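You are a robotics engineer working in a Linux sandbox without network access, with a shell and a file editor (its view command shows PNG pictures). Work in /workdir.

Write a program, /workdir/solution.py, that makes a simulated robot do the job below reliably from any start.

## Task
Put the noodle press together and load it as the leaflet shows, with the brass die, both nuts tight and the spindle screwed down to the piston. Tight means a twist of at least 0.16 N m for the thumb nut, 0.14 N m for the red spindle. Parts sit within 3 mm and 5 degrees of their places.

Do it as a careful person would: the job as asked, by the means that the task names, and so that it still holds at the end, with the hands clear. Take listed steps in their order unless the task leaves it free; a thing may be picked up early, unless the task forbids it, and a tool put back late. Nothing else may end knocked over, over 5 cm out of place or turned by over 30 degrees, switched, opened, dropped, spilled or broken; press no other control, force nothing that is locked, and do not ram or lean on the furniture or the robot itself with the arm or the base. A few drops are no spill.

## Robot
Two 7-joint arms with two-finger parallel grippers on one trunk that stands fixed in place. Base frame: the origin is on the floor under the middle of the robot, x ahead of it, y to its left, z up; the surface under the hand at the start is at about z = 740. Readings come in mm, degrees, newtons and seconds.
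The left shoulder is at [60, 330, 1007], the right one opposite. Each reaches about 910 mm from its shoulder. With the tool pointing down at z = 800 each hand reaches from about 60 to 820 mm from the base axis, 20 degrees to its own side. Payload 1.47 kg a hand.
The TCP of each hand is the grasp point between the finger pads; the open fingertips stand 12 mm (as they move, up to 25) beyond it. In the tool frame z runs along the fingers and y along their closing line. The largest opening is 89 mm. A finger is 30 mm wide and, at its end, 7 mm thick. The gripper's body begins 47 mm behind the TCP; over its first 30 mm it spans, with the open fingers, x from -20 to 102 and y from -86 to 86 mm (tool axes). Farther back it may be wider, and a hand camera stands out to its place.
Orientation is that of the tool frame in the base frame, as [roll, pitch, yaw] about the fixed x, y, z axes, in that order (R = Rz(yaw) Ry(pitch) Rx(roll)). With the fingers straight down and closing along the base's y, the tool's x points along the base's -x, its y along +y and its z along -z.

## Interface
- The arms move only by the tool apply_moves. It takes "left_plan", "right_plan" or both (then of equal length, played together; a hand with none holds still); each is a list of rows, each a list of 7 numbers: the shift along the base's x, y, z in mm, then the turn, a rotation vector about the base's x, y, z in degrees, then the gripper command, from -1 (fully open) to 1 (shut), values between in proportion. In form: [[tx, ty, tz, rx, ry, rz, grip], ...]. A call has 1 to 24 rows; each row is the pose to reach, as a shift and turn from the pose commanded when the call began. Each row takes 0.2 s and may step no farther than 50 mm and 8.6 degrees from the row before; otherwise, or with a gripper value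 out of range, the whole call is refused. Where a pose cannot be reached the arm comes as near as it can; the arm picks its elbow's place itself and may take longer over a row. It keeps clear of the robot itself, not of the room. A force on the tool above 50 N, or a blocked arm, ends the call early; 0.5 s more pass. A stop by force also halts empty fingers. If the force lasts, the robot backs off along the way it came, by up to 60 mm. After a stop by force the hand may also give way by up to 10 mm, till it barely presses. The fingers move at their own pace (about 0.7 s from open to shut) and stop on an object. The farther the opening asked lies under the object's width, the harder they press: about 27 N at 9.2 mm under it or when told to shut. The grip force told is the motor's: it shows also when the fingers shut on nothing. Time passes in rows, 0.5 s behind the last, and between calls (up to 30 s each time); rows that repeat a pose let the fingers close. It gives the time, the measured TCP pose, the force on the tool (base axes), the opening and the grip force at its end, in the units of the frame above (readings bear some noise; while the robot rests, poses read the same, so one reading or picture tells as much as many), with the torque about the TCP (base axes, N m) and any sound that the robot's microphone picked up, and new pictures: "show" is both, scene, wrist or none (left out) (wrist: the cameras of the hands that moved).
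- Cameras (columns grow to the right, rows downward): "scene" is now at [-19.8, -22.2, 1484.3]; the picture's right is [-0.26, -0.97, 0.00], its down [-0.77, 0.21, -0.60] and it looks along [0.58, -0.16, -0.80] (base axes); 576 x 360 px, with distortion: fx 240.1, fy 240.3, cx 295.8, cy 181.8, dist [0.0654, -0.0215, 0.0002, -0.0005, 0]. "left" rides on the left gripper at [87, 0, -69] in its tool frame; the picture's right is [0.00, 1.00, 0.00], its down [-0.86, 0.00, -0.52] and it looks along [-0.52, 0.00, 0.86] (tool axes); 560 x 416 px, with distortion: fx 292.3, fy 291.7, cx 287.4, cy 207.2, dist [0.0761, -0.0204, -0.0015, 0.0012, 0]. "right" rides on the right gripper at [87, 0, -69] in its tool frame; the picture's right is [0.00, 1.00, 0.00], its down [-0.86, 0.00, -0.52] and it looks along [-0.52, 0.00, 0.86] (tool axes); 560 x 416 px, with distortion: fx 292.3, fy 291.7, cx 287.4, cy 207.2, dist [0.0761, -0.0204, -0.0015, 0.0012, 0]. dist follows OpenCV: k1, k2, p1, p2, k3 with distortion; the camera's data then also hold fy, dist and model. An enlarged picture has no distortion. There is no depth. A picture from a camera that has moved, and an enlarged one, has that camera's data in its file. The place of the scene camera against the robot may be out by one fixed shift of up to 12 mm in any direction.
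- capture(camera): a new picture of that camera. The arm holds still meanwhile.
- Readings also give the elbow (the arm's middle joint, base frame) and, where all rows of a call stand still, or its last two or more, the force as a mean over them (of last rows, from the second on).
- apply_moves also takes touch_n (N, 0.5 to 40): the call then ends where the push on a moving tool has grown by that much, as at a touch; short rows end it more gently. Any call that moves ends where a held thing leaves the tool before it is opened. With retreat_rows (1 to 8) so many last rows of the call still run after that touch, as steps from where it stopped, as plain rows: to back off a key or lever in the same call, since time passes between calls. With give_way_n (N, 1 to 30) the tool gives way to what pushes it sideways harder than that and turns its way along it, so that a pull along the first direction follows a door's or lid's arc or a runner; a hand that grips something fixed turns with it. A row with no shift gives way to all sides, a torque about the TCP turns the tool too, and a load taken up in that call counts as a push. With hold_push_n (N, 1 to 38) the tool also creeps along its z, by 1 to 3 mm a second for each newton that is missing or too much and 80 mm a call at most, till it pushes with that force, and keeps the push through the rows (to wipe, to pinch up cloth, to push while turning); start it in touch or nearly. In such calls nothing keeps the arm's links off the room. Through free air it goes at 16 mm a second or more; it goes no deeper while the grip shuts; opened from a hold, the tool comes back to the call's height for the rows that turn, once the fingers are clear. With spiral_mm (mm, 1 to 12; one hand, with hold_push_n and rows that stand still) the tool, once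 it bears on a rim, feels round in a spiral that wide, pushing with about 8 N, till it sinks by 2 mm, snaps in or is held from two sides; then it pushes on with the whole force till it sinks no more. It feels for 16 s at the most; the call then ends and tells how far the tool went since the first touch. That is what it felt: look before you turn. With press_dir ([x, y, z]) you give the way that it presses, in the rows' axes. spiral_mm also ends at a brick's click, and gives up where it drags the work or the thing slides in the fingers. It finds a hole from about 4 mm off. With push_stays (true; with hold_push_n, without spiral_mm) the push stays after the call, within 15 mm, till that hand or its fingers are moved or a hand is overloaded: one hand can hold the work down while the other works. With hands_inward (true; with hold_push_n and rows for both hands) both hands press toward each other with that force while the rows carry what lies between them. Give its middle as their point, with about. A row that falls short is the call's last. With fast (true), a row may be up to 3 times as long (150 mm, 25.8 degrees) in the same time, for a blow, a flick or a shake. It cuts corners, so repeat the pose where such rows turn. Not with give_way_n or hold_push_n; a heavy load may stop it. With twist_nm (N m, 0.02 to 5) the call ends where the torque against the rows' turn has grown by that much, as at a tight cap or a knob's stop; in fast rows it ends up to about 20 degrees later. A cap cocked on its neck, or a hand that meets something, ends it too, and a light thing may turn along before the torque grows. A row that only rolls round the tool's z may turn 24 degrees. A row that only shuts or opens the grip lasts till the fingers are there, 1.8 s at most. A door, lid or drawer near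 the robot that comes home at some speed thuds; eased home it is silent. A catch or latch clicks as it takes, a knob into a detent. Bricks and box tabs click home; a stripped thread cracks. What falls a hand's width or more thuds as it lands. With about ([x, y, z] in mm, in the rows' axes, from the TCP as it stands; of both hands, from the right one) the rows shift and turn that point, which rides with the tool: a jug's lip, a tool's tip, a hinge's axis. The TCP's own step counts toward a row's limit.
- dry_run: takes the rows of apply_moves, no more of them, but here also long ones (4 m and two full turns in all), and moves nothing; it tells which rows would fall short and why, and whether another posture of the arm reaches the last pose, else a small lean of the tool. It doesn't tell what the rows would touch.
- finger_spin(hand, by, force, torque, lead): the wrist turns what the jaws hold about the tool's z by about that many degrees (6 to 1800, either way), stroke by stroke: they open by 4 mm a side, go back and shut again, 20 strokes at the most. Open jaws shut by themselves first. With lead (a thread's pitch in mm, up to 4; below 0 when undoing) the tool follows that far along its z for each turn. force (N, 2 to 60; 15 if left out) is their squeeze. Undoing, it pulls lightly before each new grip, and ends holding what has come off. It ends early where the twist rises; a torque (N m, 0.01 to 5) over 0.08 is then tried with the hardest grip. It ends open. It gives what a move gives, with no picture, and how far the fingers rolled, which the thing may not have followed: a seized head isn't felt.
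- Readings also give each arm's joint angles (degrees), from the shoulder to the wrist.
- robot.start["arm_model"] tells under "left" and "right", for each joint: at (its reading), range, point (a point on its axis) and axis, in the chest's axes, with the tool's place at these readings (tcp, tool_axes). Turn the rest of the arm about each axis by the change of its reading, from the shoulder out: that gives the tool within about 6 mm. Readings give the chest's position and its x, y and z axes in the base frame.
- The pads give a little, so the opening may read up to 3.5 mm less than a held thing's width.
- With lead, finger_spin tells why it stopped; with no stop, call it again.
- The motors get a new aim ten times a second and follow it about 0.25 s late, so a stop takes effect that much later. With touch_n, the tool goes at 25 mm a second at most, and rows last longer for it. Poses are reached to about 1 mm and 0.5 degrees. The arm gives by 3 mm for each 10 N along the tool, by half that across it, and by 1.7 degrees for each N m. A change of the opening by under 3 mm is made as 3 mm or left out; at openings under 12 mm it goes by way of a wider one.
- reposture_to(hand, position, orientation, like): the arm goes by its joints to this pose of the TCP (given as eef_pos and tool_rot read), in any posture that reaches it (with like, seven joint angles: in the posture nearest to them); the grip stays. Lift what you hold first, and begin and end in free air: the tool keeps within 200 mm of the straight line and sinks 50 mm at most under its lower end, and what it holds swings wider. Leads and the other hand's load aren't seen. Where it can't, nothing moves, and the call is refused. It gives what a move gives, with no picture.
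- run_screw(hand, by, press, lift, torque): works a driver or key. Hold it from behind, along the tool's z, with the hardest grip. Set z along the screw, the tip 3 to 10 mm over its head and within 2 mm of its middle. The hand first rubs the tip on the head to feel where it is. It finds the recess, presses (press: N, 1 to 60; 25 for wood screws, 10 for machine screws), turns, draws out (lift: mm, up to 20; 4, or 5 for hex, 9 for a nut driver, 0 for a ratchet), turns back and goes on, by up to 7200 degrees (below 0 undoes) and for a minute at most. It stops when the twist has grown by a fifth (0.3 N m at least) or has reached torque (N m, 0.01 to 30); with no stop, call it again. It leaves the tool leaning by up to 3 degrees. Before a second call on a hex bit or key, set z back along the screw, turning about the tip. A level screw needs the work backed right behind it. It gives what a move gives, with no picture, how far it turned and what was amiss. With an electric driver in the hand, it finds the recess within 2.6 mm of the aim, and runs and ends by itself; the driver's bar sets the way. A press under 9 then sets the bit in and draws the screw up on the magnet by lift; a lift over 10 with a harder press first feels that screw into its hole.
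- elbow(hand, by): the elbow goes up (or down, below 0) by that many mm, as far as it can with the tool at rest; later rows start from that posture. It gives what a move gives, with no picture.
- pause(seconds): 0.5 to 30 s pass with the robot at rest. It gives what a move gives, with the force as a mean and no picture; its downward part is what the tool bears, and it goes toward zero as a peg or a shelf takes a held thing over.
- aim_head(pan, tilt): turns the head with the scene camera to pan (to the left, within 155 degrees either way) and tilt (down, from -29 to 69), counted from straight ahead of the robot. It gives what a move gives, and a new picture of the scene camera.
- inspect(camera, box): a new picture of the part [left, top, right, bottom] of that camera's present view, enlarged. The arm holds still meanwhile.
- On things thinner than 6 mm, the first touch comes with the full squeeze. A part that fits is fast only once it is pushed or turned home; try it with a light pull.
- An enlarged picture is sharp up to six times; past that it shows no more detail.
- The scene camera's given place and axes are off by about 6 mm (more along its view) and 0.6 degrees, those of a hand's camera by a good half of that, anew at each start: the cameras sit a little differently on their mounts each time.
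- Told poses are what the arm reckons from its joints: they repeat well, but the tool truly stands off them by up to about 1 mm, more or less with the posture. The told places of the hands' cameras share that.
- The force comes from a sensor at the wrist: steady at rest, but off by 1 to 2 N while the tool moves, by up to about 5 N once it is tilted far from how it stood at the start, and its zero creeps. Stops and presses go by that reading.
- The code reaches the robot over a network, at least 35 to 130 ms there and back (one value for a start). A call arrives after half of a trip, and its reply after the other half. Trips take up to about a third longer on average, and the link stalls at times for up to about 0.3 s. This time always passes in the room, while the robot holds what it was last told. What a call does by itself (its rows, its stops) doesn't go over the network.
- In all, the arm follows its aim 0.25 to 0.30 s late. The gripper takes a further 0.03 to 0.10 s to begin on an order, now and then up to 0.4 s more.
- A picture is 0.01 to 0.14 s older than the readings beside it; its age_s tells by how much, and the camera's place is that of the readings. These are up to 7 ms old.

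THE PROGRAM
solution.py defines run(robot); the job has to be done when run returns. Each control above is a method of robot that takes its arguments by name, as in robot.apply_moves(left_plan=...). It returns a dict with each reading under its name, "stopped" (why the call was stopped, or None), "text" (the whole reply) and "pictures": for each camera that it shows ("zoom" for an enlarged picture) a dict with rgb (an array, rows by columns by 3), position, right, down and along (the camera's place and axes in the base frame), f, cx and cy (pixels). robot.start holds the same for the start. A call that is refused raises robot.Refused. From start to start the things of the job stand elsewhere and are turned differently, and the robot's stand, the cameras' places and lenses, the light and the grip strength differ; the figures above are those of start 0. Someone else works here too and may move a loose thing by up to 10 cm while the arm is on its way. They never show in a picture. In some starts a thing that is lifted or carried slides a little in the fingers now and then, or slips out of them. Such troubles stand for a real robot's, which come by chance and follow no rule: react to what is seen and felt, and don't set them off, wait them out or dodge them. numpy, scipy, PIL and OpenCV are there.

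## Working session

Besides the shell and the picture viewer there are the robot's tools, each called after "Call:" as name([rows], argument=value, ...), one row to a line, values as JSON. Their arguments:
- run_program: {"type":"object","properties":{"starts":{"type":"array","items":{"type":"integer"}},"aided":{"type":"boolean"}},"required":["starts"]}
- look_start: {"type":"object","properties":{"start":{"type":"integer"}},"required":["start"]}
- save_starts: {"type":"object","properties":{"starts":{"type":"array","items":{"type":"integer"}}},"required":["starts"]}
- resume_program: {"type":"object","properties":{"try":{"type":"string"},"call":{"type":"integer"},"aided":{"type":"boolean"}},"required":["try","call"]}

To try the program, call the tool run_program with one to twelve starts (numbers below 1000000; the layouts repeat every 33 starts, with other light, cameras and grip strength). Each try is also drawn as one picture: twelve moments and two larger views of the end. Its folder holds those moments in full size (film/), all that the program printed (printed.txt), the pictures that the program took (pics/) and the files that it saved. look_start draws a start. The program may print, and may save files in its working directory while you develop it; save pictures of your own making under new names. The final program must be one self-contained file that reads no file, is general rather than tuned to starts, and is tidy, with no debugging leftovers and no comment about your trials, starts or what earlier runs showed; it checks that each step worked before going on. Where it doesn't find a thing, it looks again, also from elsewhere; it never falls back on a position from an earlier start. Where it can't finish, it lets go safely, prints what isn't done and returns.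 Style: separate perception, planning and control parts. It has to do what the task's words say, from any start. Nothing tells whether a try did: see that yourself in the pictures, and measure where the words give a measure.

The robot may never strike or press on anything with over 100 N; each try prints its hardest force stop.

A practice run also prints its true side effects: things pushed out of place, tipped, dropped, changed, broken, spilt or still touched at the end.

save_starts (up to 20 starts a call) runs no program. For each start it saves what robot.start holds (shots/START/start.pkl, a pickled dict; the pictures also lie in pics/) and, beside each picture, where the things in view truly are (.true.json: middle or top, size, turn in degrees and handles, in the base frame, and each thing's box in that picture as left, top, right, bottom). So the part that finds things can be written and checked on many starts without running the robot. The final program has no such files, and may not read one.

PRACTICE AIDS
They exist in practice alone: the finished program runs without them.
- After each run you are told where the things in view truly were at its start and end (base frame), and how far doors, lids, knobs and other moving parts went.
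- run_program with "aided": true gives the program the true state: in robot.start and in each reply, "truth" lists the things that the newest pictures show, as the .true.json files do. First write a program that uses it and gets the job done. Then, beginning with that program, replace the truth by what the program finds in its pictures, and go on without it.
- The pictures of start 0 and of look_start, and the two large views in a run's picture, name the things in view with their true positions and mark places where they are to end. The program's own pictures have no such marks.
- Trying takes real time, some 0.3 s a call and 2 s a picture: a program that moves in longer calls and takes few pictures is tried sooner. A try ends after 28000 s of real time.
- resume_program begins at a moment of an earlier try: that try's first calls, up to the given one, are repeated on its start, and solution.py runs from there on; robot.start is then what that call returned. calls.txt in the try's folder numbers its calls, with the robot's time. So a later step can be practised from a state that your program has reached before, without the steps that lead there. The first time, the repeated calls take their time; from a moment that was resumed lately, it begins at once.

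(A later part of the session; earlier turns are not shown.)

```bash
cd /workdir && wc -l src/*.py && ls dev && cat src/0_head.py src/1_geometry.py
```

```text
    31 src/0_head.py
   452 src/1_geometry.py
   519 src/2_perception.py
   595 src/3_planning.py
   360 src/4_control.py
   594 src/5_job.py
  2551 total
at.py
c1.py
c2.py
c3.py
dims.py
e1.py
ed.py
endstate.py
g1.py
g2.py
g3.py
g4.py
g5.py
g6.py
g7.py
g8.py
hooks.py
kin.py
layouts.pkl
layouts.py
load.py
loads.py
mk.py
mk.sh
p1.py
rect.py
sheet.py
sim.py
sol_026.py
sol_027.py
sol_034.py
t1.py
t2.py
t3.py
t4.py
t5.py
t6.py
t7.py
x1.py
x2.py
x3.py
x4.py
x5.py
x6.py
xlib.py
"""Puts the rice noodle press together and loads it, in the order of its leaflet.

The file has five parts:
  geometry    frames, and models of the parts, the gripper and the room
  perception  finds the parts in pictures by laying their models over the edges seen
  planning    postures, clearances, grasps and routes
  control     arm motions, guarded descents, gripping and screwing
  the job     the leaflet's steps, each with its check and its remedies

Lengths are in mm, angles in degrees, poses are 4 x 4 matrices in the base frame.
"""
import collections
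import contextlib
import functools
import itertools
import math

import cv2
import numpy as np
from numpy.lib.stride_tricks import sliding_window_view
from scipy.spatial.distance import cdist
from scipy.spatial.transform import Rotation


class Trouble(Exception):
    """A step didn't work; the text says what was seen or felt. If it is final, another try won't help."""

    def __init__(self, text, final=False):
        super().__init__(text)
        self.final = final


# ======================================================================================
# Geometry
# ======================================================================================

TABLE_Z = 740.0
X, Y, Z = np.eye(3)


def unit(v):
    v = np.asarray(v, float)
    return v / np.maximum(np.linalg.norm(v, axis=-1, keepdims=True), 1e-12)


def length(v):
    return float(np.linalg.norm(v))


def dot(a, b):
    return (a * b).sum(-1)


def wrap(degrees):
    return (degrees + 180.0) % 360.0 - 180.0


def bearing(v):
    return math.degrees(math.atan2(v[1], v[0]))


def angle_between(a, b):
    return math.degrees(math.acos(np.clip(unit(a) @ unit(b), -1.0, 1.0)))


def rotation(vector):
    """The matrix of a rotation vector given in degrees."""
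    return cv2.Rodrigues(np.radians(np.asarray(vector, float)))[0]


def rotation_vector(matrix):
    return Rotation.from_matrix(matrix).as_rotvec(degrees=True)


def pose(place=(0, 0, 0), axes=None):
    frame = np.eye(4)
    frame[:3, 3] = place
    if axes is not None:
        frame[:3, :3] = axes
    return frame


def turn(vector):
    return pose(axes=rotation(vector))


def inverse(frame):
    return pose(-frame[:3, :3].T @ frame[:3, 3], frame[:3, :3].T)


def carry(frame, points):
    """Points given in a frame, or in each of an array of frames, in the parent's axes."""
    turned = np.asarray(points, float) @ np.swapaxes(frame[..., :3, :3], -1, -2)
    return turned + (frame[:3, 3] if frame.ndim == 2 else frame[..., None, :3, 3])


def shifted(frame, shift):
    return pose(shift) @ frame


def backed(tool, way):
    """A tool's pose after it has drawn back along its own axis."""
    return tool @ pose(Z * -way)


def turned_about(frame, point, vector):
    """The frame after a turn about a point, both given in the parent's axes."""
    return pose(point) @ turn(vector) @ pose(-np.asarray(point, float)) @ frame


def swing(start, end):
    """The shortest rotation vector that takes one direction to another."""
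    return unit(np.cross(start, end)) * angle_between(start, end)


def lean(frame):
    return angle_between(frame[:3, 2], Z)


def circle(radius, centre=(0.0, 0.0), count=72):
    angles = np.linspace(0, 2 * np.pi, count, endpoint=False)
    return np.stack([np.cos(angles), np.sin(angles)], 1) * np.reshape(radius, (-1, 1)) + centre


def rounded_box(half_x, half_y, radius):
    corners = []
    for quarter, signs in enumerate([(1, 1), (-1, 1), (-1, -1), (1, -1)]):
        angles = np.radians(90 * quarter + np.linspace(0, 90, 6))
        centre = np.multiply(signs, (half_x - radius, half_y - radius))
        corners.append(centre + radius * np.stack([np.cos(angles), np.sin(angles)], 1))
    return np.vstack(corners)


class Section:
    """Tabulated signed distance to a flat figure."""

    def __init__(self, outline, holes=(), step=0.25):
        outline = np.asarray(outline, float)
        self.step = step
        self.low, self.high = outline.min(0) - 25.0, outline.max(0) + 25.0
        size = np.ceil((self.high - self.low) / step).astype(int) + 1
        mask = np.zeros(size[::-1], np.uint8)
        for figure, value in [(outline, 1)] + [(hole, 0) for hole in holes]:
            cv2.fillPoly(mask, [np.round((figure - self.low) / step * 16).astype(np.int32)], value, shift=4)
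        outside, inside = (cv2.distanceTransform(m, cv2.DIST_L2, 5) for m in (1 - mask, mask))
        self.table = (outside - inside) * step

    def distance(self, u, v):
        near_u, near_v = np.clip(u, self.low[0], self.high[0]), np.clip(v, self.low[1], self.high[1])
        inner = self.table[((near_v - self.low[1]) / self.step + 0.5).astype(int),
                           ((near_u - self.low[0]) / self.step + 0.5).astype(int)]
        return inner + 0.8 * np.hypot(u - near_u, v - near_v)


def lathed(profile, x=0.0):
    """Distance function of a solid of revolution; its (radius, height) profile starts and ends on the axis."""
    profile = np.asarray(profile, float)
    section = Section(np.vstack([profile, profile[::-1] * (-1, 1)]))
    return lambda p: section.distance(np.hypot(p[..., 0] - x, p[..., 1]), p[..., 2])


def tube(inner, outer, low, high):
    section = Section([(inner, low), (outer, low), (outer, high), (inner, high)])
    return lambda p: section.distance(np.hypot(p[..., 0], p[..., 1]), p[..., 2])


def slab(outline, low, high, holes=(), step=0.25):
    section = Section(outline, holes, step)

    def distance(p):
        side = section.distance(p[..., 0], p[..., 1])
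        face = np.maximum(low - p[..., 2], p[..., 2] - high)
        return np.hypot(np.maximum(side, 0), np.maximum(face, 0)) + np.minimum(np.maximum(side, face), 0)
    return distance


def block(low, high):
    middle, half = np.add(low, high) / 2, np.abs(np.subtract(high, low)) / 2

    def distance(p):
        beyond = np.abs(p - middle) - half
        return np.linalg.norm(np.maximum(beyond, 0), axis=-1) + np.minimum(beyond.max(-1), 0)
    return distance


def loop(outline, height, weight=1.0, spacing=2.5):
    """A closed level edge, as rows of point, tangent and the weight it has in a fit."""
    closed = np.vstack([outline, outline[:1]])
    run = np.concatenate([[0], np.cumsum(np.linalg.norm(np.diff(closed, axis=0), axis=1))])
    at = np.linspace(0, run[-1], max(20, int(run[-1] / spacing)), endpoint=False)

    def point(s):
        return np.stack([np.interp(s % run[-1], run, closed[:, 0]), np.interp(s % run[-1], run, closed[:, 1]),
                         np.full(len(s), float(height))], 1)
    return np.hstack([point(at), unit(point(at + 0.4) - point(at - 0.4)), np.full((len(at), 1), weight)])


def ring(radius, height, weight=1.0, x=0.0):
    return loop(circle(radius, (x, 0.0), 180), height, weight)


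def patch(outline, height):
    return np.hstack([outline, np.full((len(outline), 1), float(height))])


class Shape:
    """A rigid thing in its own frame: z is up and its foot is at z = 0 when it stands as in the press.

    edges: its sharp edges; shafts: (x, radius, low, high, weight) of upright cylinders, which show an outline;
    spots: points on its faces that show its colour; period: the turn about z after which it looks the same;
    tilts: the turns about its x axis with which it may rest on the table, the usual one first;
    squash: the factor by which its shafts are narrowed along y.
    """

    def __init__(self, name, solids, edges, shafts=(), spots=(), colour=None, period=0, tilts=(0,), squash=1.0):
        self.name, self.solids, self.shafts, self.colour = name, solids, shafts, colour
        self.period, self.tilts, self.squash = period, tilts, squash
        self.edges = np.vstack(edges)
        self.spots = np.vstack(spots)
        hoops = [patch(circle(radius, (x, 0), 12), z) for x, radius, low, high, _ in shafts
                 for z in np.linspace(low, high, 2 + int((high - low) / 12))]
        self.skin = np.vstack([self.edges[::2, :3]] + hoops)
        self.height = self.skin[:, 2].max()
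        self.middle = np.array([0.0, 0.0, self.height / 2])
        self.radius = np.linalg.norm(self.skin - self.middle, axis=1).max()
        self._contours = {}

    def resting(self, tilt, yaw=0.0, place=(0.0, 0.0), roll=0.0, floor=TABLE_Z):
        """Its frame when it rests on a level floor with its middle over a place."""
        frame = pose(axes=rotation(Z * yaw) @ rotation(X * tilt) @ rotation(Z * roll))
        height = floor - (carry(frame, self.skin)[:, 2].min() if tilt else 0.0)
        return shifted(frame, np.append(np.subtract(place, carry(frame, self.middle)[:2]), height))

    def yaws(self, tilt, step):
        """The turns about the vertical in which it looks different."""
        span = 360 if tilt % 180 else self.period
        return np.linspace(0, span, max(1, round(span / step)), endpoint=False)

    def distance(self, points):
        return np.min([solid(points) for solid in self.solids], axis=0)

    def contour(self, eye):
        """All edges and outlines for an eye at this place, hidden ones included."""
        rows = [self.edges]
        for x, radius, low, high, weight in self.shafts:
            heights = np.arange(low + 1.0, high - 0.5, 2.5)
            towards = (eye[0] - x, eye[1] / self.squash)
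            spread = math.acos(min(1.0, radius / max(length(towards), 1e-6)))
            for side in (-spread, spread):
                angle = math.atan2(towards[1], towards[0]) + side
                rows.append([(x + radius * math.cos(angle), self.squash * radius * math.sin(angle), z, 0, 0, 1, weight)
                             for z in heights])
        return np.vstack(rows)

    def seen_from(self, direction):
        """The visible contour and colour spots for a far eye, kept per direction."""
        key = tuple(np.round(unit(direction) * 5))
        if key not in self._contours:
            eye = self.middle + 8 * max(self.radius, 100) * unit(key)
            contour = self.contour(eye)
            self._contours[key] = (contour[in_sight(contour[:, :3], eye, self.distance)],
                                   self.spots[in_sight(self.spots, eye, self.distance)])
        return self._contours[key]


def in_sight(points, eye, distance):
    """Which points an eye sees past the solids of a distance function."""
    rays = unit(eye - points)
    far = np.minimum(np.linalg.norm(eye - points, axis=1) - 20.0, 320.0)
    run, free = np.full(len(points), 0.8), np.ones(len(points), bool)
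    live = np.arange(len(points))
    for count in range(60):
        gap = distance(points[live] + rays[live] * run[live, None])
        free[live[gap < -0.45]] = False
        run[live] += np.maximum(gap, 0.7 + 0.04 * count)
        live = live[free[live] & (run[live] < far[live])]
        if not len(live):
            break
    return free


class Thing:
    """A shape at a pose."""

    def __init__(self, shape, frame, score=0.0):
        self.shape, self.frame, self.score = shape, frame, score

    @property
    def centre(self):
        return carry(self.frame, self.shape.middle)

    @property
    def skin(self):
        return carry(self.frame, self.shape.skin)

    @property
    def lies_on_table(self):
        return self.skin[:, 2].min() < TABLE_Z + 8.0

    def distance(self, points):
        return self.shape.distance((points - self.frame[:3, 3]) @ self.frame[:3, :3])


def move_together(things, frame):
    """Moves the first of some things to a frame, and the others with it."""
    motion = frame @ np.linalg.inv(things[0].frame)
    motion = pose(motion[:3, 3], rotation(rotation_vector(motion[:3, :3])))
    for thing in things:
        thing.frame = motion @ thing.frame


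POST_X, POST_TOP = 80.0, 215.0


def model_stand():
    base = rounded_box(110, 60, 6)
    post = [(0, 20), (9, 20), (9, 76), (6, 76), (6, 186), (5, 188), (4, 188), (4, 213.7), (3, POST_TOP), (0, POST_TOP)]
    edges = [loop(base, 27.5, 0.6), loop(base, 0.3, 0.15), ring(28.7, 26.4, 0.4)]
    solids, shafts = [slab(base, 0, 24), slab(base, 24, 28, [circle(28)])], []
    for x in (-POST_X, POST_X):
        solids.append(lathed(post, x))
        edges += [ring(9, 76, 0.5, x), ring(6, 186.6, 1.5, x), ring(4, 213.9, 1.0, x), ring(3, POST_TOP, 1.0, x)]
        shafts += [(x, 9, 34, 76, 0.5), (x, 6, 78, 186, 0.7), (x, 4, 190, 213, 2.0)]
    spots = patch(np.array(list(itertools.product((-100, -55, 55, 100), (-45, -22, 22, 45)))), 28)
    return Shape("stand", solids, edges, shafts, [spots], "grey", 180)


def model_dish():
    profile = [(0, 0), (27, 0), (27, 6), (38, 15), (43.6, 26), (45, 37), (44, 37.4), (41.7, 37.1), (40.5, 27), (35, 17), (24, 9), (0, 8)]
    edges = [ring(44.9, 37.3), ring(41.7, 37.3), ring(43.9, 26, 0.1), ring(38, 15, 0.05), ring(27, 0, 0.1)]
    return Shape("dish", [lathed(profile)], edges, (), [patch(circle(r, count=8), z) for r, z in ((12, 9), (24, 10), (35, 18))],
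                 "cream", tilts=(0, 180))


def model_cradle():
    half = np.array([(97.7, -12), (97.7, 12), (96.4, 16), (92.8, 18.4), (25, 37.6), (-25, 37.6), (-92.8, 18.4), (-96.4, 16)])
    outline = np.vstack([half, -half])
    holes = [circle(23.5)] + [circle(6.6, (x, 0)) for x in (-POST_X, POST_X)]
    edges = [loop(outline, 16, 0.6), loop(outline, 0, 0.3), ring(23.8, 15.2), ring(23.7, 0.3, 0.4)]
    edges += [ring(6.5, 15.5, 1.5, x) for x in (-POST_X, POST_X)]
    spots = patch(np.array(list(itertools.product((-60, -40, 40, 60), (-15, 0, 15)))), 16)
    return Shape("cradle", [slab(outline, 0, 16, holes)], edges, (), [spots], "wood", 180)


def model_die(name, colour):
    profile = [(0, 0), (22.9, 0), (22.9, 8), (28.5, 8), (28.5, 19.1), (27.6, 20), (26.2, 20), (24.6, 18), (24.6, 12), (0, 12)]
    edges = [ring(28.35, 19.1), ring(25.85, 19.8, 0.6), ring(24.5, 18, 0.6), ring(24.55, 12.3, 0.4), ring(28.35, 8, 0.4), ring(22.9, 0, 0.2)]
    spots = [patch(circle(r, count=8), z) for r, z in ((9, 12), (20, 12), (27.5, 20), (14, 0))]
    return Shape(name, [lathed(profile)], edges, [(0, 28.5, 8, 20, 0.4)], spots, colour, tilts=(0, 180))


def model_barrel():
    edges = [ring(24, 69.5, 0.5), ring(21.9, 69.4), ring(24, 0.3, 0.4), ring(21.7, 0.3, 0.3)]
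    spots = [patch(circle(22.8, count=12), z) for z in (0, 70)]
    return Shape("barrel", [tube(21.6, 24, 0, 70)], edges, [(0, 24, 0, 70, 0.4)], spots, "steel", tilts=(0, 90))


def model_dough(squash=1.0):
    """The dough; a grip narrows it along y."""
    profile = [(0, 0), (17.5, 0), (19.4, 2.5), (19.4, 50.5), (17.5, 53), (0, 53)]
    solid = lathed(profile)
    edges = [loop(circle(radius) * (1, squash), z, weight) for radius, z, weight in ((19.3, 2.0, 1.5), (18.8, 51.8, 1.0))]
    spots = [patch(circle(10, count=6), z) for z in (0, 53)] + [patch(circle(19.5, count=8), z) for z in (18, 38)]
    return Shape("dough", [lambda p: solid(p / (1, squash, 1))], edges, [(0, 19.7, 3, 50, 1.0)], spots, "cream",
                 tilts=(0, 90), squash=squash)


def model_piston():
    profile = [(0, 0), (19.5, 0), (20.8, 1.5), (20.8, 15.3), (19.5, 17), (9, 17), (9, 34), (0, 34)]
    edges = [ring(20.05, 16.2), ring(20.5, 1.2, 0.7), ring(8.8, 33.2)]
    spots = [patch(circle(15, count=8), z) for z in (0, 17)] + [patch(circle(4, count=3), 34)]
    return Shape("piston", [lathed(profile)], edges, [(0, 20.8, 1, 16, 1.0), (0, 9, 17, 33, 0.4)], spots, "black", tilts=(0, 90, 180))


def model_bar():
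    outline = rounded_box(96, 14, 4)
    holes = [circle(7.3)] + [circle(4.8, (x, 0)) for x in (-POST_X, POST_X)]
    edges = [loop(outline, 13.7, 0.7), loop(outline, 0, 0.2), ring(11.9, 16.3), ring(8.1, 17, 0.6), ring(7.2, 16.2, 0.4)]
    edges += [ring(radius, z, 1.5, x) for radius, z in ((4.5, 13.2), (5.3, 14)) for x in (-POST_X, POST_X)]
    spots = [np.array([(x, y, z) for x in (-62, -45, -28, 28, 45, 62)])
             for y, z in ((-7, 14), (7, 14), (0, 0), (-14, 7), (14, 7))]
    return Shape("cross bar", [slab(outline, 0, 14, holes), tube(7.3, 12, 10, 16.6)], edges, (), spots, "steel", 180,
                 (0, 90, 180))


def model_nut():
    section = Section([(4.1, 0), (9, 0), (9, 7), (15, 7), (15, 16), (14, 17), (4.1, 17)])
    edges = [ring(14.05, 16.9), ring(14.9, 16, 0.3), ring(4.85, 16.9, 1.5), ring(15, 7.2, 0.4), ring(9, 0, 0.5), ring(4.8, 0, 1.0)]
    spots = [patch(circle(9.5, count=8), 17), patch(circle(12, count=8), 7), patch(circle(15, count=8), 12)]
    return Shape("thumb nut", [lambda p: section.distance(np.hypot(p[..., 0], p[..., 1]), p[..., 2])], edges,
                 [(0, 15, 7, 16, 0.5)], spots, "brass", tilts=(0, 180, 90))


SHAFT, KNOB_TOP = 48.0, 65.0


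def model_spindle():
    lobes = 1 + 0.065 * np.cos(6 * np.linspace(0, 2 * np.pi, 144, endpoint=False))
    knob, top = circle(22.1 * lobes, count=144), circle(19.7 * lobes, count=144)
    edges = [loop(knob, KNOB_TOP - 3, 0.5), loop(knob, SHAFT + 0.5), loop(top, KNOB_TOP, 0.8), ring(4.5, 0.3, 3.0)]
    solids = [slab(knob, SHAFT, KNOB_TOP - 3), slab(top, SHAFT, KNOB_TOP), lathed([(0, 0), (4.5, 0), (6.9, 3), (6.9, 50), (0, 50)])]
    spots = [patch(circle(14, count=6), z) for z in (SHAFT, KNOB_TOP)] + [patch(knob[::12], 55)]
    return Shape("spindle", solids, edges, [(0, 6.9, 3, SHAFT, 1.0)], spots, "red", 60, (71, 180))


def model_rest():
    outline = rounded_box(28, 28, 3)
    return Shape("spindle rest", [slab(outline, 0, 30)], [loop(outline, 30), loop(outline, 0, 0.5), ring(8, 30)], (),
                 [patch(circle(18, count=8), 30)], "pine", 90)


def model_board():
    return Shape("dough board", [lathed([(0, 0), (38, 0), (38, 5), (0, 5)])], [ring(38, 5)], (),
                 [patch(circle(r, count=8), 5) for r in (14, 29)], "pine")


def model_leaflet():
    """The leaflet on its easel; it faces -x and its lower edge runs along y."""
    face = pose((0, 0, 1), rotation(Y * -64))
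    edges = loop(rounded_box(148.5, 210, 0.5) + (148.5, 0), 0, spacing=8)
    edges = np.hstack([carry(face, edges[:, :3]), edges[:, 3:6] @ face[:3, :3].T, edges[:, 6:]])
    spots = [carry(face, [(u, v, 0) for u in (4, 293) for v in np.linspace(-200, 200, 9)]),
             carry(face, [(u, v, 0) for u in np.linspace(20, 280, 6) for v in (-206, 206)])]
    easel = Section([(0, 0), (180, 0), (180, 266), (135, 266)], step=1.0)
    return Shape("leaflet", [lambda p: np.maximum(easel.distance(p[..., 0], p[..., 2]), np.abs(p[..., 1]) - 210)],
                 [edges], (), spots, "paper", 360)


TABLE_DEPTH = 700.0


def model_table():
    """The right end of the table top; x runs to the back and y to the left.

    Its solids are the walls behind and beside it and the things of the next work place.
    """
    front, right = -TABLE_DEPTH / 2, -500.0
    edges = loop(np.array([(front, right), (-front, right), (-front, 500), (front, 500)]), 0, spacing=12)
    edges = edges[edges[:, 1] < 499]
    edges[edges[:, 0] < front + 1, 2] = -25
    spots = [(x, y, 0) for x in (front + 20, -front - 25) for y in np.linspace(right + 25, 450, 10)]
    spots += [(x, right + 25, 0) for x in np.linspace(-270, 270, 7)]
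    solids = [lambda p: np.minimum(-front - p[..., 0], p[..., 1] - right) + 5, block((front, 740, -50), (-front, 1500, 110))]
    return Shape("table", solids, [edges], (), [np.array(spots)], "teak", 360)


LEAFLET, TABLE = model_leaflet(), model_table()
STAND, DISH, CRADLE, BARREL, DOUGH = model_stand(), model_dish(), model_cradle(), model_barrel(), model_dough()
DIE, STEEL_DIE = model_die("brass die", "brass"), model_die("steel die", "steel")
PISTON, BAR, NUT, SPINDLE, REST, BOARD = model_piston(), model_bar(), model_nut(), model_spindle(), model_rest(), model_board()

# The gripper, in the tool frame.
FULL_OPENING = 89.0
CAMERA_AT = pose((87, 0, -69), np.array([[0, 1, 0], [-0.8555, 0, -0.5179], [-0.5179, 0, 0.8555]]).T)


def fingertip(opening):
    """How far the fingertips stand beyond the TCP; the linkage swings them forward as they close."""
    return math.sqrt(55.0 ** 2 - (opening / 2 - 9.0) ** 2) - 30.0


def finger_blocks(opening):
    half, tip = opening / 2, fingertip(opening)
    blocks = []
    for side in (-1, 1):
        blocks += [((-15.5, side * half, tip - 38), (15.5, side * (half + 6), tip)),
                   ((-10, side * (half + 6), tip - 50), (10, side * (half + 12.5), tip - 7.5)),
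                   ((-15, side * half, tip - 70), (15, side * (half + 20), tip - 38))]
    return blocks


def grip_depth(load, opening):
    """How far in from the pads' borders a thing in the tool frame still bears on them."""
    across, back = (grid.ravel() for grid in np.mgrid[-15:15.1:1.5, 0:30:1.0])
    gaps = [load.distance(np.stack([across, np.full(len(back), side * (opening / 2 - 1)), fingertip(opening) - back], 1)) for side in (-1, 1)]
    return max(np.minimum(15 - np.abs(across), back)[gap < max(gap.min(), 0) + 1.0].max() for gap in gaps)


def fingers_at(tool, opening):
    """Distance function of the two fingers."""
    solids, back = [block(low, high) for low, high in finger_blocks(opening)], inverse(tool)
    return lambda points: np.min([solid(carry(back, points)) for solid in solids], axis=0)
```

```bash
cd /workdir && cat src/4_control.py
```

```text
# ======================================================================================
# Control
# ======================================================================================

ROWS_PER_CALL = 24
GIVE = np.array([0.15, 0.15, 0.3])  # mm that the tool gives for each newton, in its own axes
TWIST_GIVE = 1.7  # degrees for each N m
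DOUGH_SQUEEZE = 4.5  # mm under its width: enough to carry it, far from denting it


class Rig:
    """The robot with its latest readings."""

    def __init__(self, robot):
        self.robot, self.readings = robot, robot.start
        self.hands = {side: Hand(self, side) for side in SIDES}
        self.head, self.head_error = None, np.eye(4)

    def call(self, name, **arguments):
        try:
            reply = getattr(self.robot, name)(**arguments)
        except self.robot.Refused as refusal:
            raise Trouble(f"{name} was refused: {refusal}") from None
        if "left_eef_pos" in reply:
            self.readings = reply
        return reply

    def picture(self, camera, box, error):
        view = View.of(self.call("inspect", camera=camera, box=[int(round(edge)) for edge in box])["pictures"]["zoom"])
        view.camera = view.camera @ error
        return view

    def size_of(self, camera):
        return np.array(np.shape(self.robot.start["pictures"][camera]["rgb"])[1::-1], float)

    def enlarged(self, camera, frame, error, points=None, margin=0.0):
        """A picture of a camera that stands at a frame, enlarged to some points and a margin in mm around them."""
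        lens, size = self.robot.start["pictures"][camera], self.size_of(camera)
        if points is None:
            return self.picture(camera, (0, 0, *size), error)
        seen = carry(inverse(frame), points)
        depths = np.maximum(seen[:, 2:], 30.0)
        pixels = np.clip((lens["cx"], lens["cy"]) + lens["f"] * seen[:, :2] / depths, 0, size)
        span = np.ptp(pixels, axis=0) + 2 * (margin + 3) * lens["f"] / depths.min()
        half = size * np.clip((span / size).max(), 1 / 6, 1) / 2
        middle = np.clip((pixels.min(0) + pixels.max(0)) / 2, half, size - half)
        return self.picture(camera, np.append(middle - half, middle + half), error)

    def head_picture(self, points=None, margin=0.0):
        return self.enlarged("scene", self.head.camera @ self.head_error, self.head_error, points, margin)

    def aim_head(self, pan=0, tilt=52):
        self.head = View.of(self.call("aim_head", pan=pan, tilt=tilt)["pictures"]["scene"])

    def head_close(self):
        """One sharp picture of the work area, joined from enlarged tiles."""
        (near, right), (far, left) = WORK_AREA
        corners = self.head.project([(near, left, TABLE_Z), (near, right, TABLE_Z), (far + 20, 0, TABLE_Z + 90), (near, 0, TABLE_Z)])
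        columns, rows = self.size_of("scene")
        first, last, top, bottom = max(corners[0, 0], 0), min(corners[1, 0], columns), corners[2, 1], corners[3, 1]
        width = max((last - first + 12) / 3, (bottom - top + 6) / 2 * columns / rows)
        height = width * rows / columns
        return View.joined([self.picture("scene", (column, row, column + width, row + height), self.head_error)
                            for row in (top, bottom - height) for column in np.linspace(first, last - width, 3)])


class Hand:
    """One arm with its gripper and camera; load is what it holds, as a Thing in the tool frame."""

    def __init__(self, rig, side):
        self.rig, self.side = rig, side
        self.asked, self.load, self.free = FULL_OPENING, None, None
        self.camera_error = np.eye(4)

    def _reading(self, name):
        return np.array(self.rig.readings[f"{self.side}_{name}"], float)

    @property
    def tool(self):
        return pose(self._reading("eef_pos"), Rotation.from_euler("xyz", self._reading("tool_rot"), degrees=True).as_matrix())

    @property
    def opening(self):
        return float(self._reading("grip_width"))

    @property
    def joints(self):
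        return self._reading("joint angles")

    @property
    def fingers(self):
        return fingers_at(self.tool, self.opening)

    @property
    def balls(self):
        return arm_balls(self.side, self.tool, self.opening, self.load)

    @property
    def held(self):
        """The load where it is now."""
        return Thing(self.load.shape, self.tool @ self.load.frame)

    def picture(self, points=None, margin=0.0):
        return self.rig.enlarged(self.side, self.tool @ CAMERA_AT @ self.camera_error, self.camera_error, points, margin)

    # --- motions ---

    def play(self, rows, **guards):
        """Plays rows of shift, turn and opening; tells whether a guard has ended them."""
        plan = [[*map(float, row[:6]), float(np.clip(1 - 2 * row[6] / FULL_OPENING, -1, 1))] for row in rows]
        stop = self.rig.call("apply_moves", **{f"{self.side}_plan": plan}, **guards)["stopped"]
        if stop and "left the tool" in stop and self.load is not None:
            raise Trouble(f"the {self.load.shape.name} slipped in the {self.side} hand")
        if stop and not ("asked" in stop or "left the tool" in stop or "spiral_mm" in guards):
            raise Trouble(f"the {self.side} arm stopped: {stop}")
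        return bool(stop)

    def follow(self, tools, rest=0, **guards):
        """Goes through tool poses, one per row, and rests at the last."""
        origin, tools = self.tool, list(tools) + [tools[-1]] * rest
        for first in range(0, len(tools), ROWS_PER_CALL):
            part = tools[first:first + ROWS_PER_CALL]
            rows = [[*(tool[:3, 3] - origin[:3, 3]), *rotation_vector(tool[:3, :3] @ origin[:3, :3].T), self.asked] for tool in part]
            if self.play(rows, **guards):
                return True
            origin = part[-1]
        return False

    def straight(self, tool, step=20.0, rest=0, **guards):
        """Goes straight to a pose nearby."""
        start = self.tool
        shift, vector = tool[:3, 3] - start[:3, 3], rotation_vector(tool[:3, :3] @ start[:3, :3].T)
        count = max(1, math.ceil(length(shift) / step), math.ceil(length(vector) / 4))
        return self.follow([pose(start[:3, 3] + shift * k / count, rotation(vector * k / count) @ start[:3, :3])
                            for k in range(1, count + 1)], rest, **guards)

    def travel(self, route):
        """Follows a planned route to its end; where the wrist swings far, it goes in stages, so that the arm keeps its posture."""
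        tools = poses_along(self.side, route, 42.0 if self.load is None else 32.0, 7.5, eased=True)
        twists = Postures(self.side, tools).joints[:, 4]
        stages = np.abs(np.diff(twists, prepend=twists[0])).cumsum() // 45
        way_back = [self.tool]
        for stage in np.unique(stages):
            end = tools[stages == stage][-1]
            posture = Postures(self.side, end)
            self.follow(tools[stages == stage], rest=1)
            way_back[:0] = tools[stages == stage][::-1]
            if self.misses(end, 6.0, 3.0) or np.abs(self.joints - posture.readings).max() > 18:
                self.reposture(end)
                if self.misses(end, 6.0, 3.0) or length(self._reading("elbow") - posture.elbow) > 90:
                    self.straight(way_back[1])
                    self.follow(way_back[1:], rest=1)
                    raise Trouble(f"the {self.side} arm doesn't get to its aim in a good posture")

    def misses(self, tool, shift, angle):
        miss = inverse(tool) @ self.tool
        return length(miss[:3, 3]) > shift or length(rotation_vector(miss[:3, :3])) > angle

    def reposture(self, tool):
        """Brings the arm into the posture that the plans count on; if it finds no way there, the elbow is raised first."""
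        posture = Postures(self.side, tool)
        aim = {"hand": self.side, "position": tool[:3, 3].tolist(), "like": posture.readings.tolist(),
               "orientation": Rotation.from_matrix(tool[:3, :3]).as_euler("xyz", degrees=True).tolist()}
        with contextlib.suppress(Trouble):
            try:
                self.rig.call("reposture_to", **aim)
            except Trouble:
                trace("reposture refused")
                self.rig.call("elbow", hand=self.side, by=float(np.clip(posture.elbow[2] - self._reading("elbow")[2], 20, 200)))
                self.rig.call("reposture_to", **aim)

    def set_opening(self, opening):
        self.asked = opening
        self.play([[0, 0, 0, 0, 0, 0, opening]] * 2)

    def rest(self):
        self.set_opening(self.asked)

    def is_holding(self):
        forces = []
        for _ in range(4):
            self.rest()
            forces.append(self._reading("gripper_force"))
        return self.opening > 3.5 and np.mean(forces) > 0.7

    def close_on(self, shape, tool, width):
        """Comes along the tool's axis to a pose and grips a thing of some width there."""
        self.straight(backed(tool, HOVER - 15))
        if self.straight(tool, 5, touch_n=5.0) and self.misses(tool, 3, 3):
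            self.straight(backed(tool, HOVER))
            raise Trouble(f"the fingers met something on their way to the {shape.name}")
        self.straight(tool)
        self.tare()
        self.set_opening(width - DOUGH_SQUEEZE if shape is DOUGH else 0.0)
        trace("closed", shape.name, self.opening, self._reading("gripper_force"), "push", self.push)
        if abs(self.opening - width) > (8.0 if shape is DOUGH else 6.0):
            self.set_opening(roomy_opening(width))
            self.straight(backed(tool, HOVER))
            raise Trouble(f"the fingers didn't close on the {shape.name}")

    def let_go(self):
        """Opens the fingers, if they grip, and draws back along the tool's axis."""
        soft, self.load = self.load is not None and self.load.shape is DOUGH, None
        if self.asked < self.opening - 1 or soft:
            self.set_opening(roomy_opening(self.opening + 6 * soft))
        self.straight(backed(self.tool, HOVER), 15, rest=1)

    # --- feeling ---

    def tare(self):
        """Takes the present force and torque as those of a free tool."""
        self.rest()
        self.free = np.array([self._reading("ft_force"), self._reading("torque")]) @ self.tool[:3, :3]

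    @property
    def push(self):
        return self._reading("ft_force") - self.tool[:3, :3] @ self.free[0]

    @property
    def twist(self):
        return self._reading("torque") - self.tool[:3, :3] @ self.free[1]

    def give_way(self, down_force, sideways=1.0):
        """Shifts and turns the tool so that it presses down with a force, and is relieved of what pushes it aside."""
        axes = self.tool[:3, :3]
        shift = axes @ (GIVE * (axes.T @ (self.push * (sideways, sideways, 1) - down_force * Z)))
        self.play([[*shift, 0, 0, sideways * TWIST_GIVE * self.twist[2], self.asked]] * 2)

    def feel_down(self, seat_height, narrows=()):
        """Sinks until the load touches something; it goes slowly at the narrows, given as heights above the seat."""
        here, heights = self.tool, [self.tool[2, 3] - seat_height]
        while heights[-1] > -3.0:
            heights.append(heights[-1] - (1.5 if any(-3 < heights[-1] - narrow < 8 for narrow in (0, *narrows)) else 4.5))
        return self.follow([shifted(here, Z * (height - heights[0])) for height in heights[1:] or heights], touch_n=3.0)

    def ease_down(self, seat_height, hardest):
        """Presses the load on while giving way to the side; tells whether it has come loose or home."""
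        heights = [self.tool[2, 3]]
        while len(heights) < 25:
            wanted = min(max(self.push[2], 0) + 6.0, hardest(heights[-1] - seat_height))
            self.give_way(wanted, 1.6)
            heights.append(self.tool[2, 3])
            trace("   ease", round(heights[-1] - seat_height, 1), self.push, self.twist)
            if heights[-1] < seat_height + 0.6 or (heights[0] - heights[-1] > 2 and self.push[2] < 2):
                return True
            if len(heights) > 4 and heights[-4] - heights[-1] < 0.25 and self.push[2] > wanted - 2.5:
                break
        return False

    def spiral_in(self):
        """Feels round for the hole under the load."""
        start = self.tool[2, 3]
        self.play([[0, 0, 0, 0, 0, 0, self.asked]] * 2, hold_push_n=9.0, press_dir=[0, 0, -1], spiral_mm=3.5)
        trace("   spiral", self.tool[2, 3] - start)
        self.give_way(0.5)

    def lower(self, seat_height, narrows, snug=0.0):
        """Lowers the load until it bears on its seat or sticks; snug is the last stretch over which it needs a firm push."""
        gentle = 2.0 if self.load.shape is DOUGH else 10.0
        for _ in range(8):
            self.feel_down(seat_height, narrows)
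            left = self.tool[2, 3] - seat_height
            trace("lower left", round(left, 2))
            if left <= 0.8:
                return
            loose = self.ease_down(seat_height, lambda height: 36.0 if height < snug else gentle)
            self.give_way(0.5)
            if not loose or self.tool[2, 3] < seat_height + 1.5:
                return

    def draw_out(self, height):
        """Lifts the load straight out of where it sticks."""
        for _ in range(4):
            if self.tool[2, 3] < height - 3:
                self.give_way(0.0)
                self.straight(shifted(self.tool, Z * (height - self.tool[2, 3])), 5, touch_n=12.0)

    def drag(self, tool, shift):
        """Sets the shut fingertips on a thing, and draws it along the table under a light push."""
        self.set_opening(0.0)
        self.straight(shifted(tool, Z * 10))
        self.feel_down(tool[2, 3] - 4, (4,))
        trace("drag from", self.tool[:3, 3], "planned", tool[:3, 3], self._reading("ft_force"), self.tool[:3, 2])
        self.straight(shifted(self.tool, shift), 6, hold_push_n=6.0, press_dir=[0, 0, -1])
        trace("drag to", self.tool[:3, 3], self._reading("ft_force"))
        show(self.picture(), [], "dragged")
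        self.straight(shifted(self.tool, Z * LIFT), 10, rest=1)
        self.set_opening(roomy_opening(0))
        show(self.picture(), [], "dragged")

    # --- screwing ---

    def twist_about(self, centre):
        """The torque with which the load resists a clockwise turn about an upright axis."""
        return self.twist[2] + np.cross(self.tool[:3, 3] - centre, self.push)[2] / 1000

    def turn_down(self, centre, angle, pitch, **guards):
        """Turns clockwise about an upright axis and follows a thread; gives the angle turned."""
        start = self.tool
        self.follow([shifted(turned_about(start, centre, Z * -part), Z * -pitch * part / 360)
                     for part in np.linspace(0, angle, 1 + math.ceil(angle / 8))[1:]], rest=0 if guards else 1, **guards)
        return (-rotation_vector(self.tool[:3, :3] @ start[:3, :3].T)[2] + 90) % 360 - 90

    def start_thread(self, centre, angle, thread):
        """Gives a load that sits on its thread a first turn under a light push, and tries with a light pull that it has caught."""
        for part in np.diff(np.linspace(0, angle, 1 + math.ceil(angle / 45))):
            self.give_way(4.0)
            self.turn_down(centre, part, thread.pitch, twist_nm=thread.torque)
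            trace("   first turn", round(part), self.tool[2, 3], self.push, self.twist_about(centre))
        self.give_way(0.0)
        for _ in range(5):
            self.straight(shifted(self.tool, Z * 1.7), rest=1)
            trace("   pull", self.tool[2, 3], self.push)
            if self.push[2] < -3.0:
                self.give_way(0.0)
                return
        raise Trouble(f"the {self.load.shape.name} doesn't catch its thread")

    def stroke(self, centre, angle, thread):
        """One stroke on a thread; gives the angle turned and, if it has come tight, the torque."""
        turned = 0.0
        while turned < angle - 4:
            turned += max(self.turn_down(centre, angle - turned, thread.pitch, twist_nm=0.6 * thread.torque), 1.0)
            self.rest()
            trace("   stroke", round(turned), "z", self.tool[2, 3], self.push, "twist", self.twist_about(centre))
            while turned < angle + 12 and (self.twist_about(centre) > 0.3 * thread.torque or turned < angle - 4):
                if self.twist_about(centre) >= thread.torque:
                    return turned, self.twist_about(centre)
                creep = 2.0 if self.twist_about(centre) < 0.65 * thread.torque else 1.0
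                self.turn_down(centre, creep, thread.pitch)
                turned += creep
                trace("   creep", round(turned), self.push, "twist", self.twist_about(centre))
                if self.twist_about(centre) < 0.25 * thread.torque:
                    break
        return turned, None

    def screw(self, thing, seat_height, angle, thread):
        """Screws a gripped thing down stroke by stroke, to about a height, until it is tight; gives the torque reached."""
        start, centre, sunk = self.tool, thing.centre, 0.0
        wide, travel = roomy_opening(self.opening), thing.frame[2, 3] - seat_height
        while sunk < travel + 4.0:
            before = self.tool
            self.give_way(1.5)
            start = shifted(start, (self.tool - before)[:3, 3] * (1, 1, 0))
            turned, torque = self.stroke(centre, angle, thread)
            sunk += thread.pitch * turned / 360
            thing.frame[2, 3] = seat_height + max(travel - sunk, 0)
            lever = np.eye(3) - rotation(Z * -turned)
            centre += lever.T @ self.push * GIVE[0] / (lever[0] @ lever[0] + 0.5)
            self.give_way(0.0)
            self.set_opening(wide)
            if torque:
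                return torque
            grip = shifted(start, Z * -min(sunk, travel))
            self.follow([turned_about(grip, centre, Z * -part) for part in np.linspace(turned, 0, 1 + math.ceil(turned / 8))[1:]], rest=1)
            self.tare()
            self.set_opening(0.0)
        raise Trouble(f"the {thing.shape.name} turns without coming tight")
```

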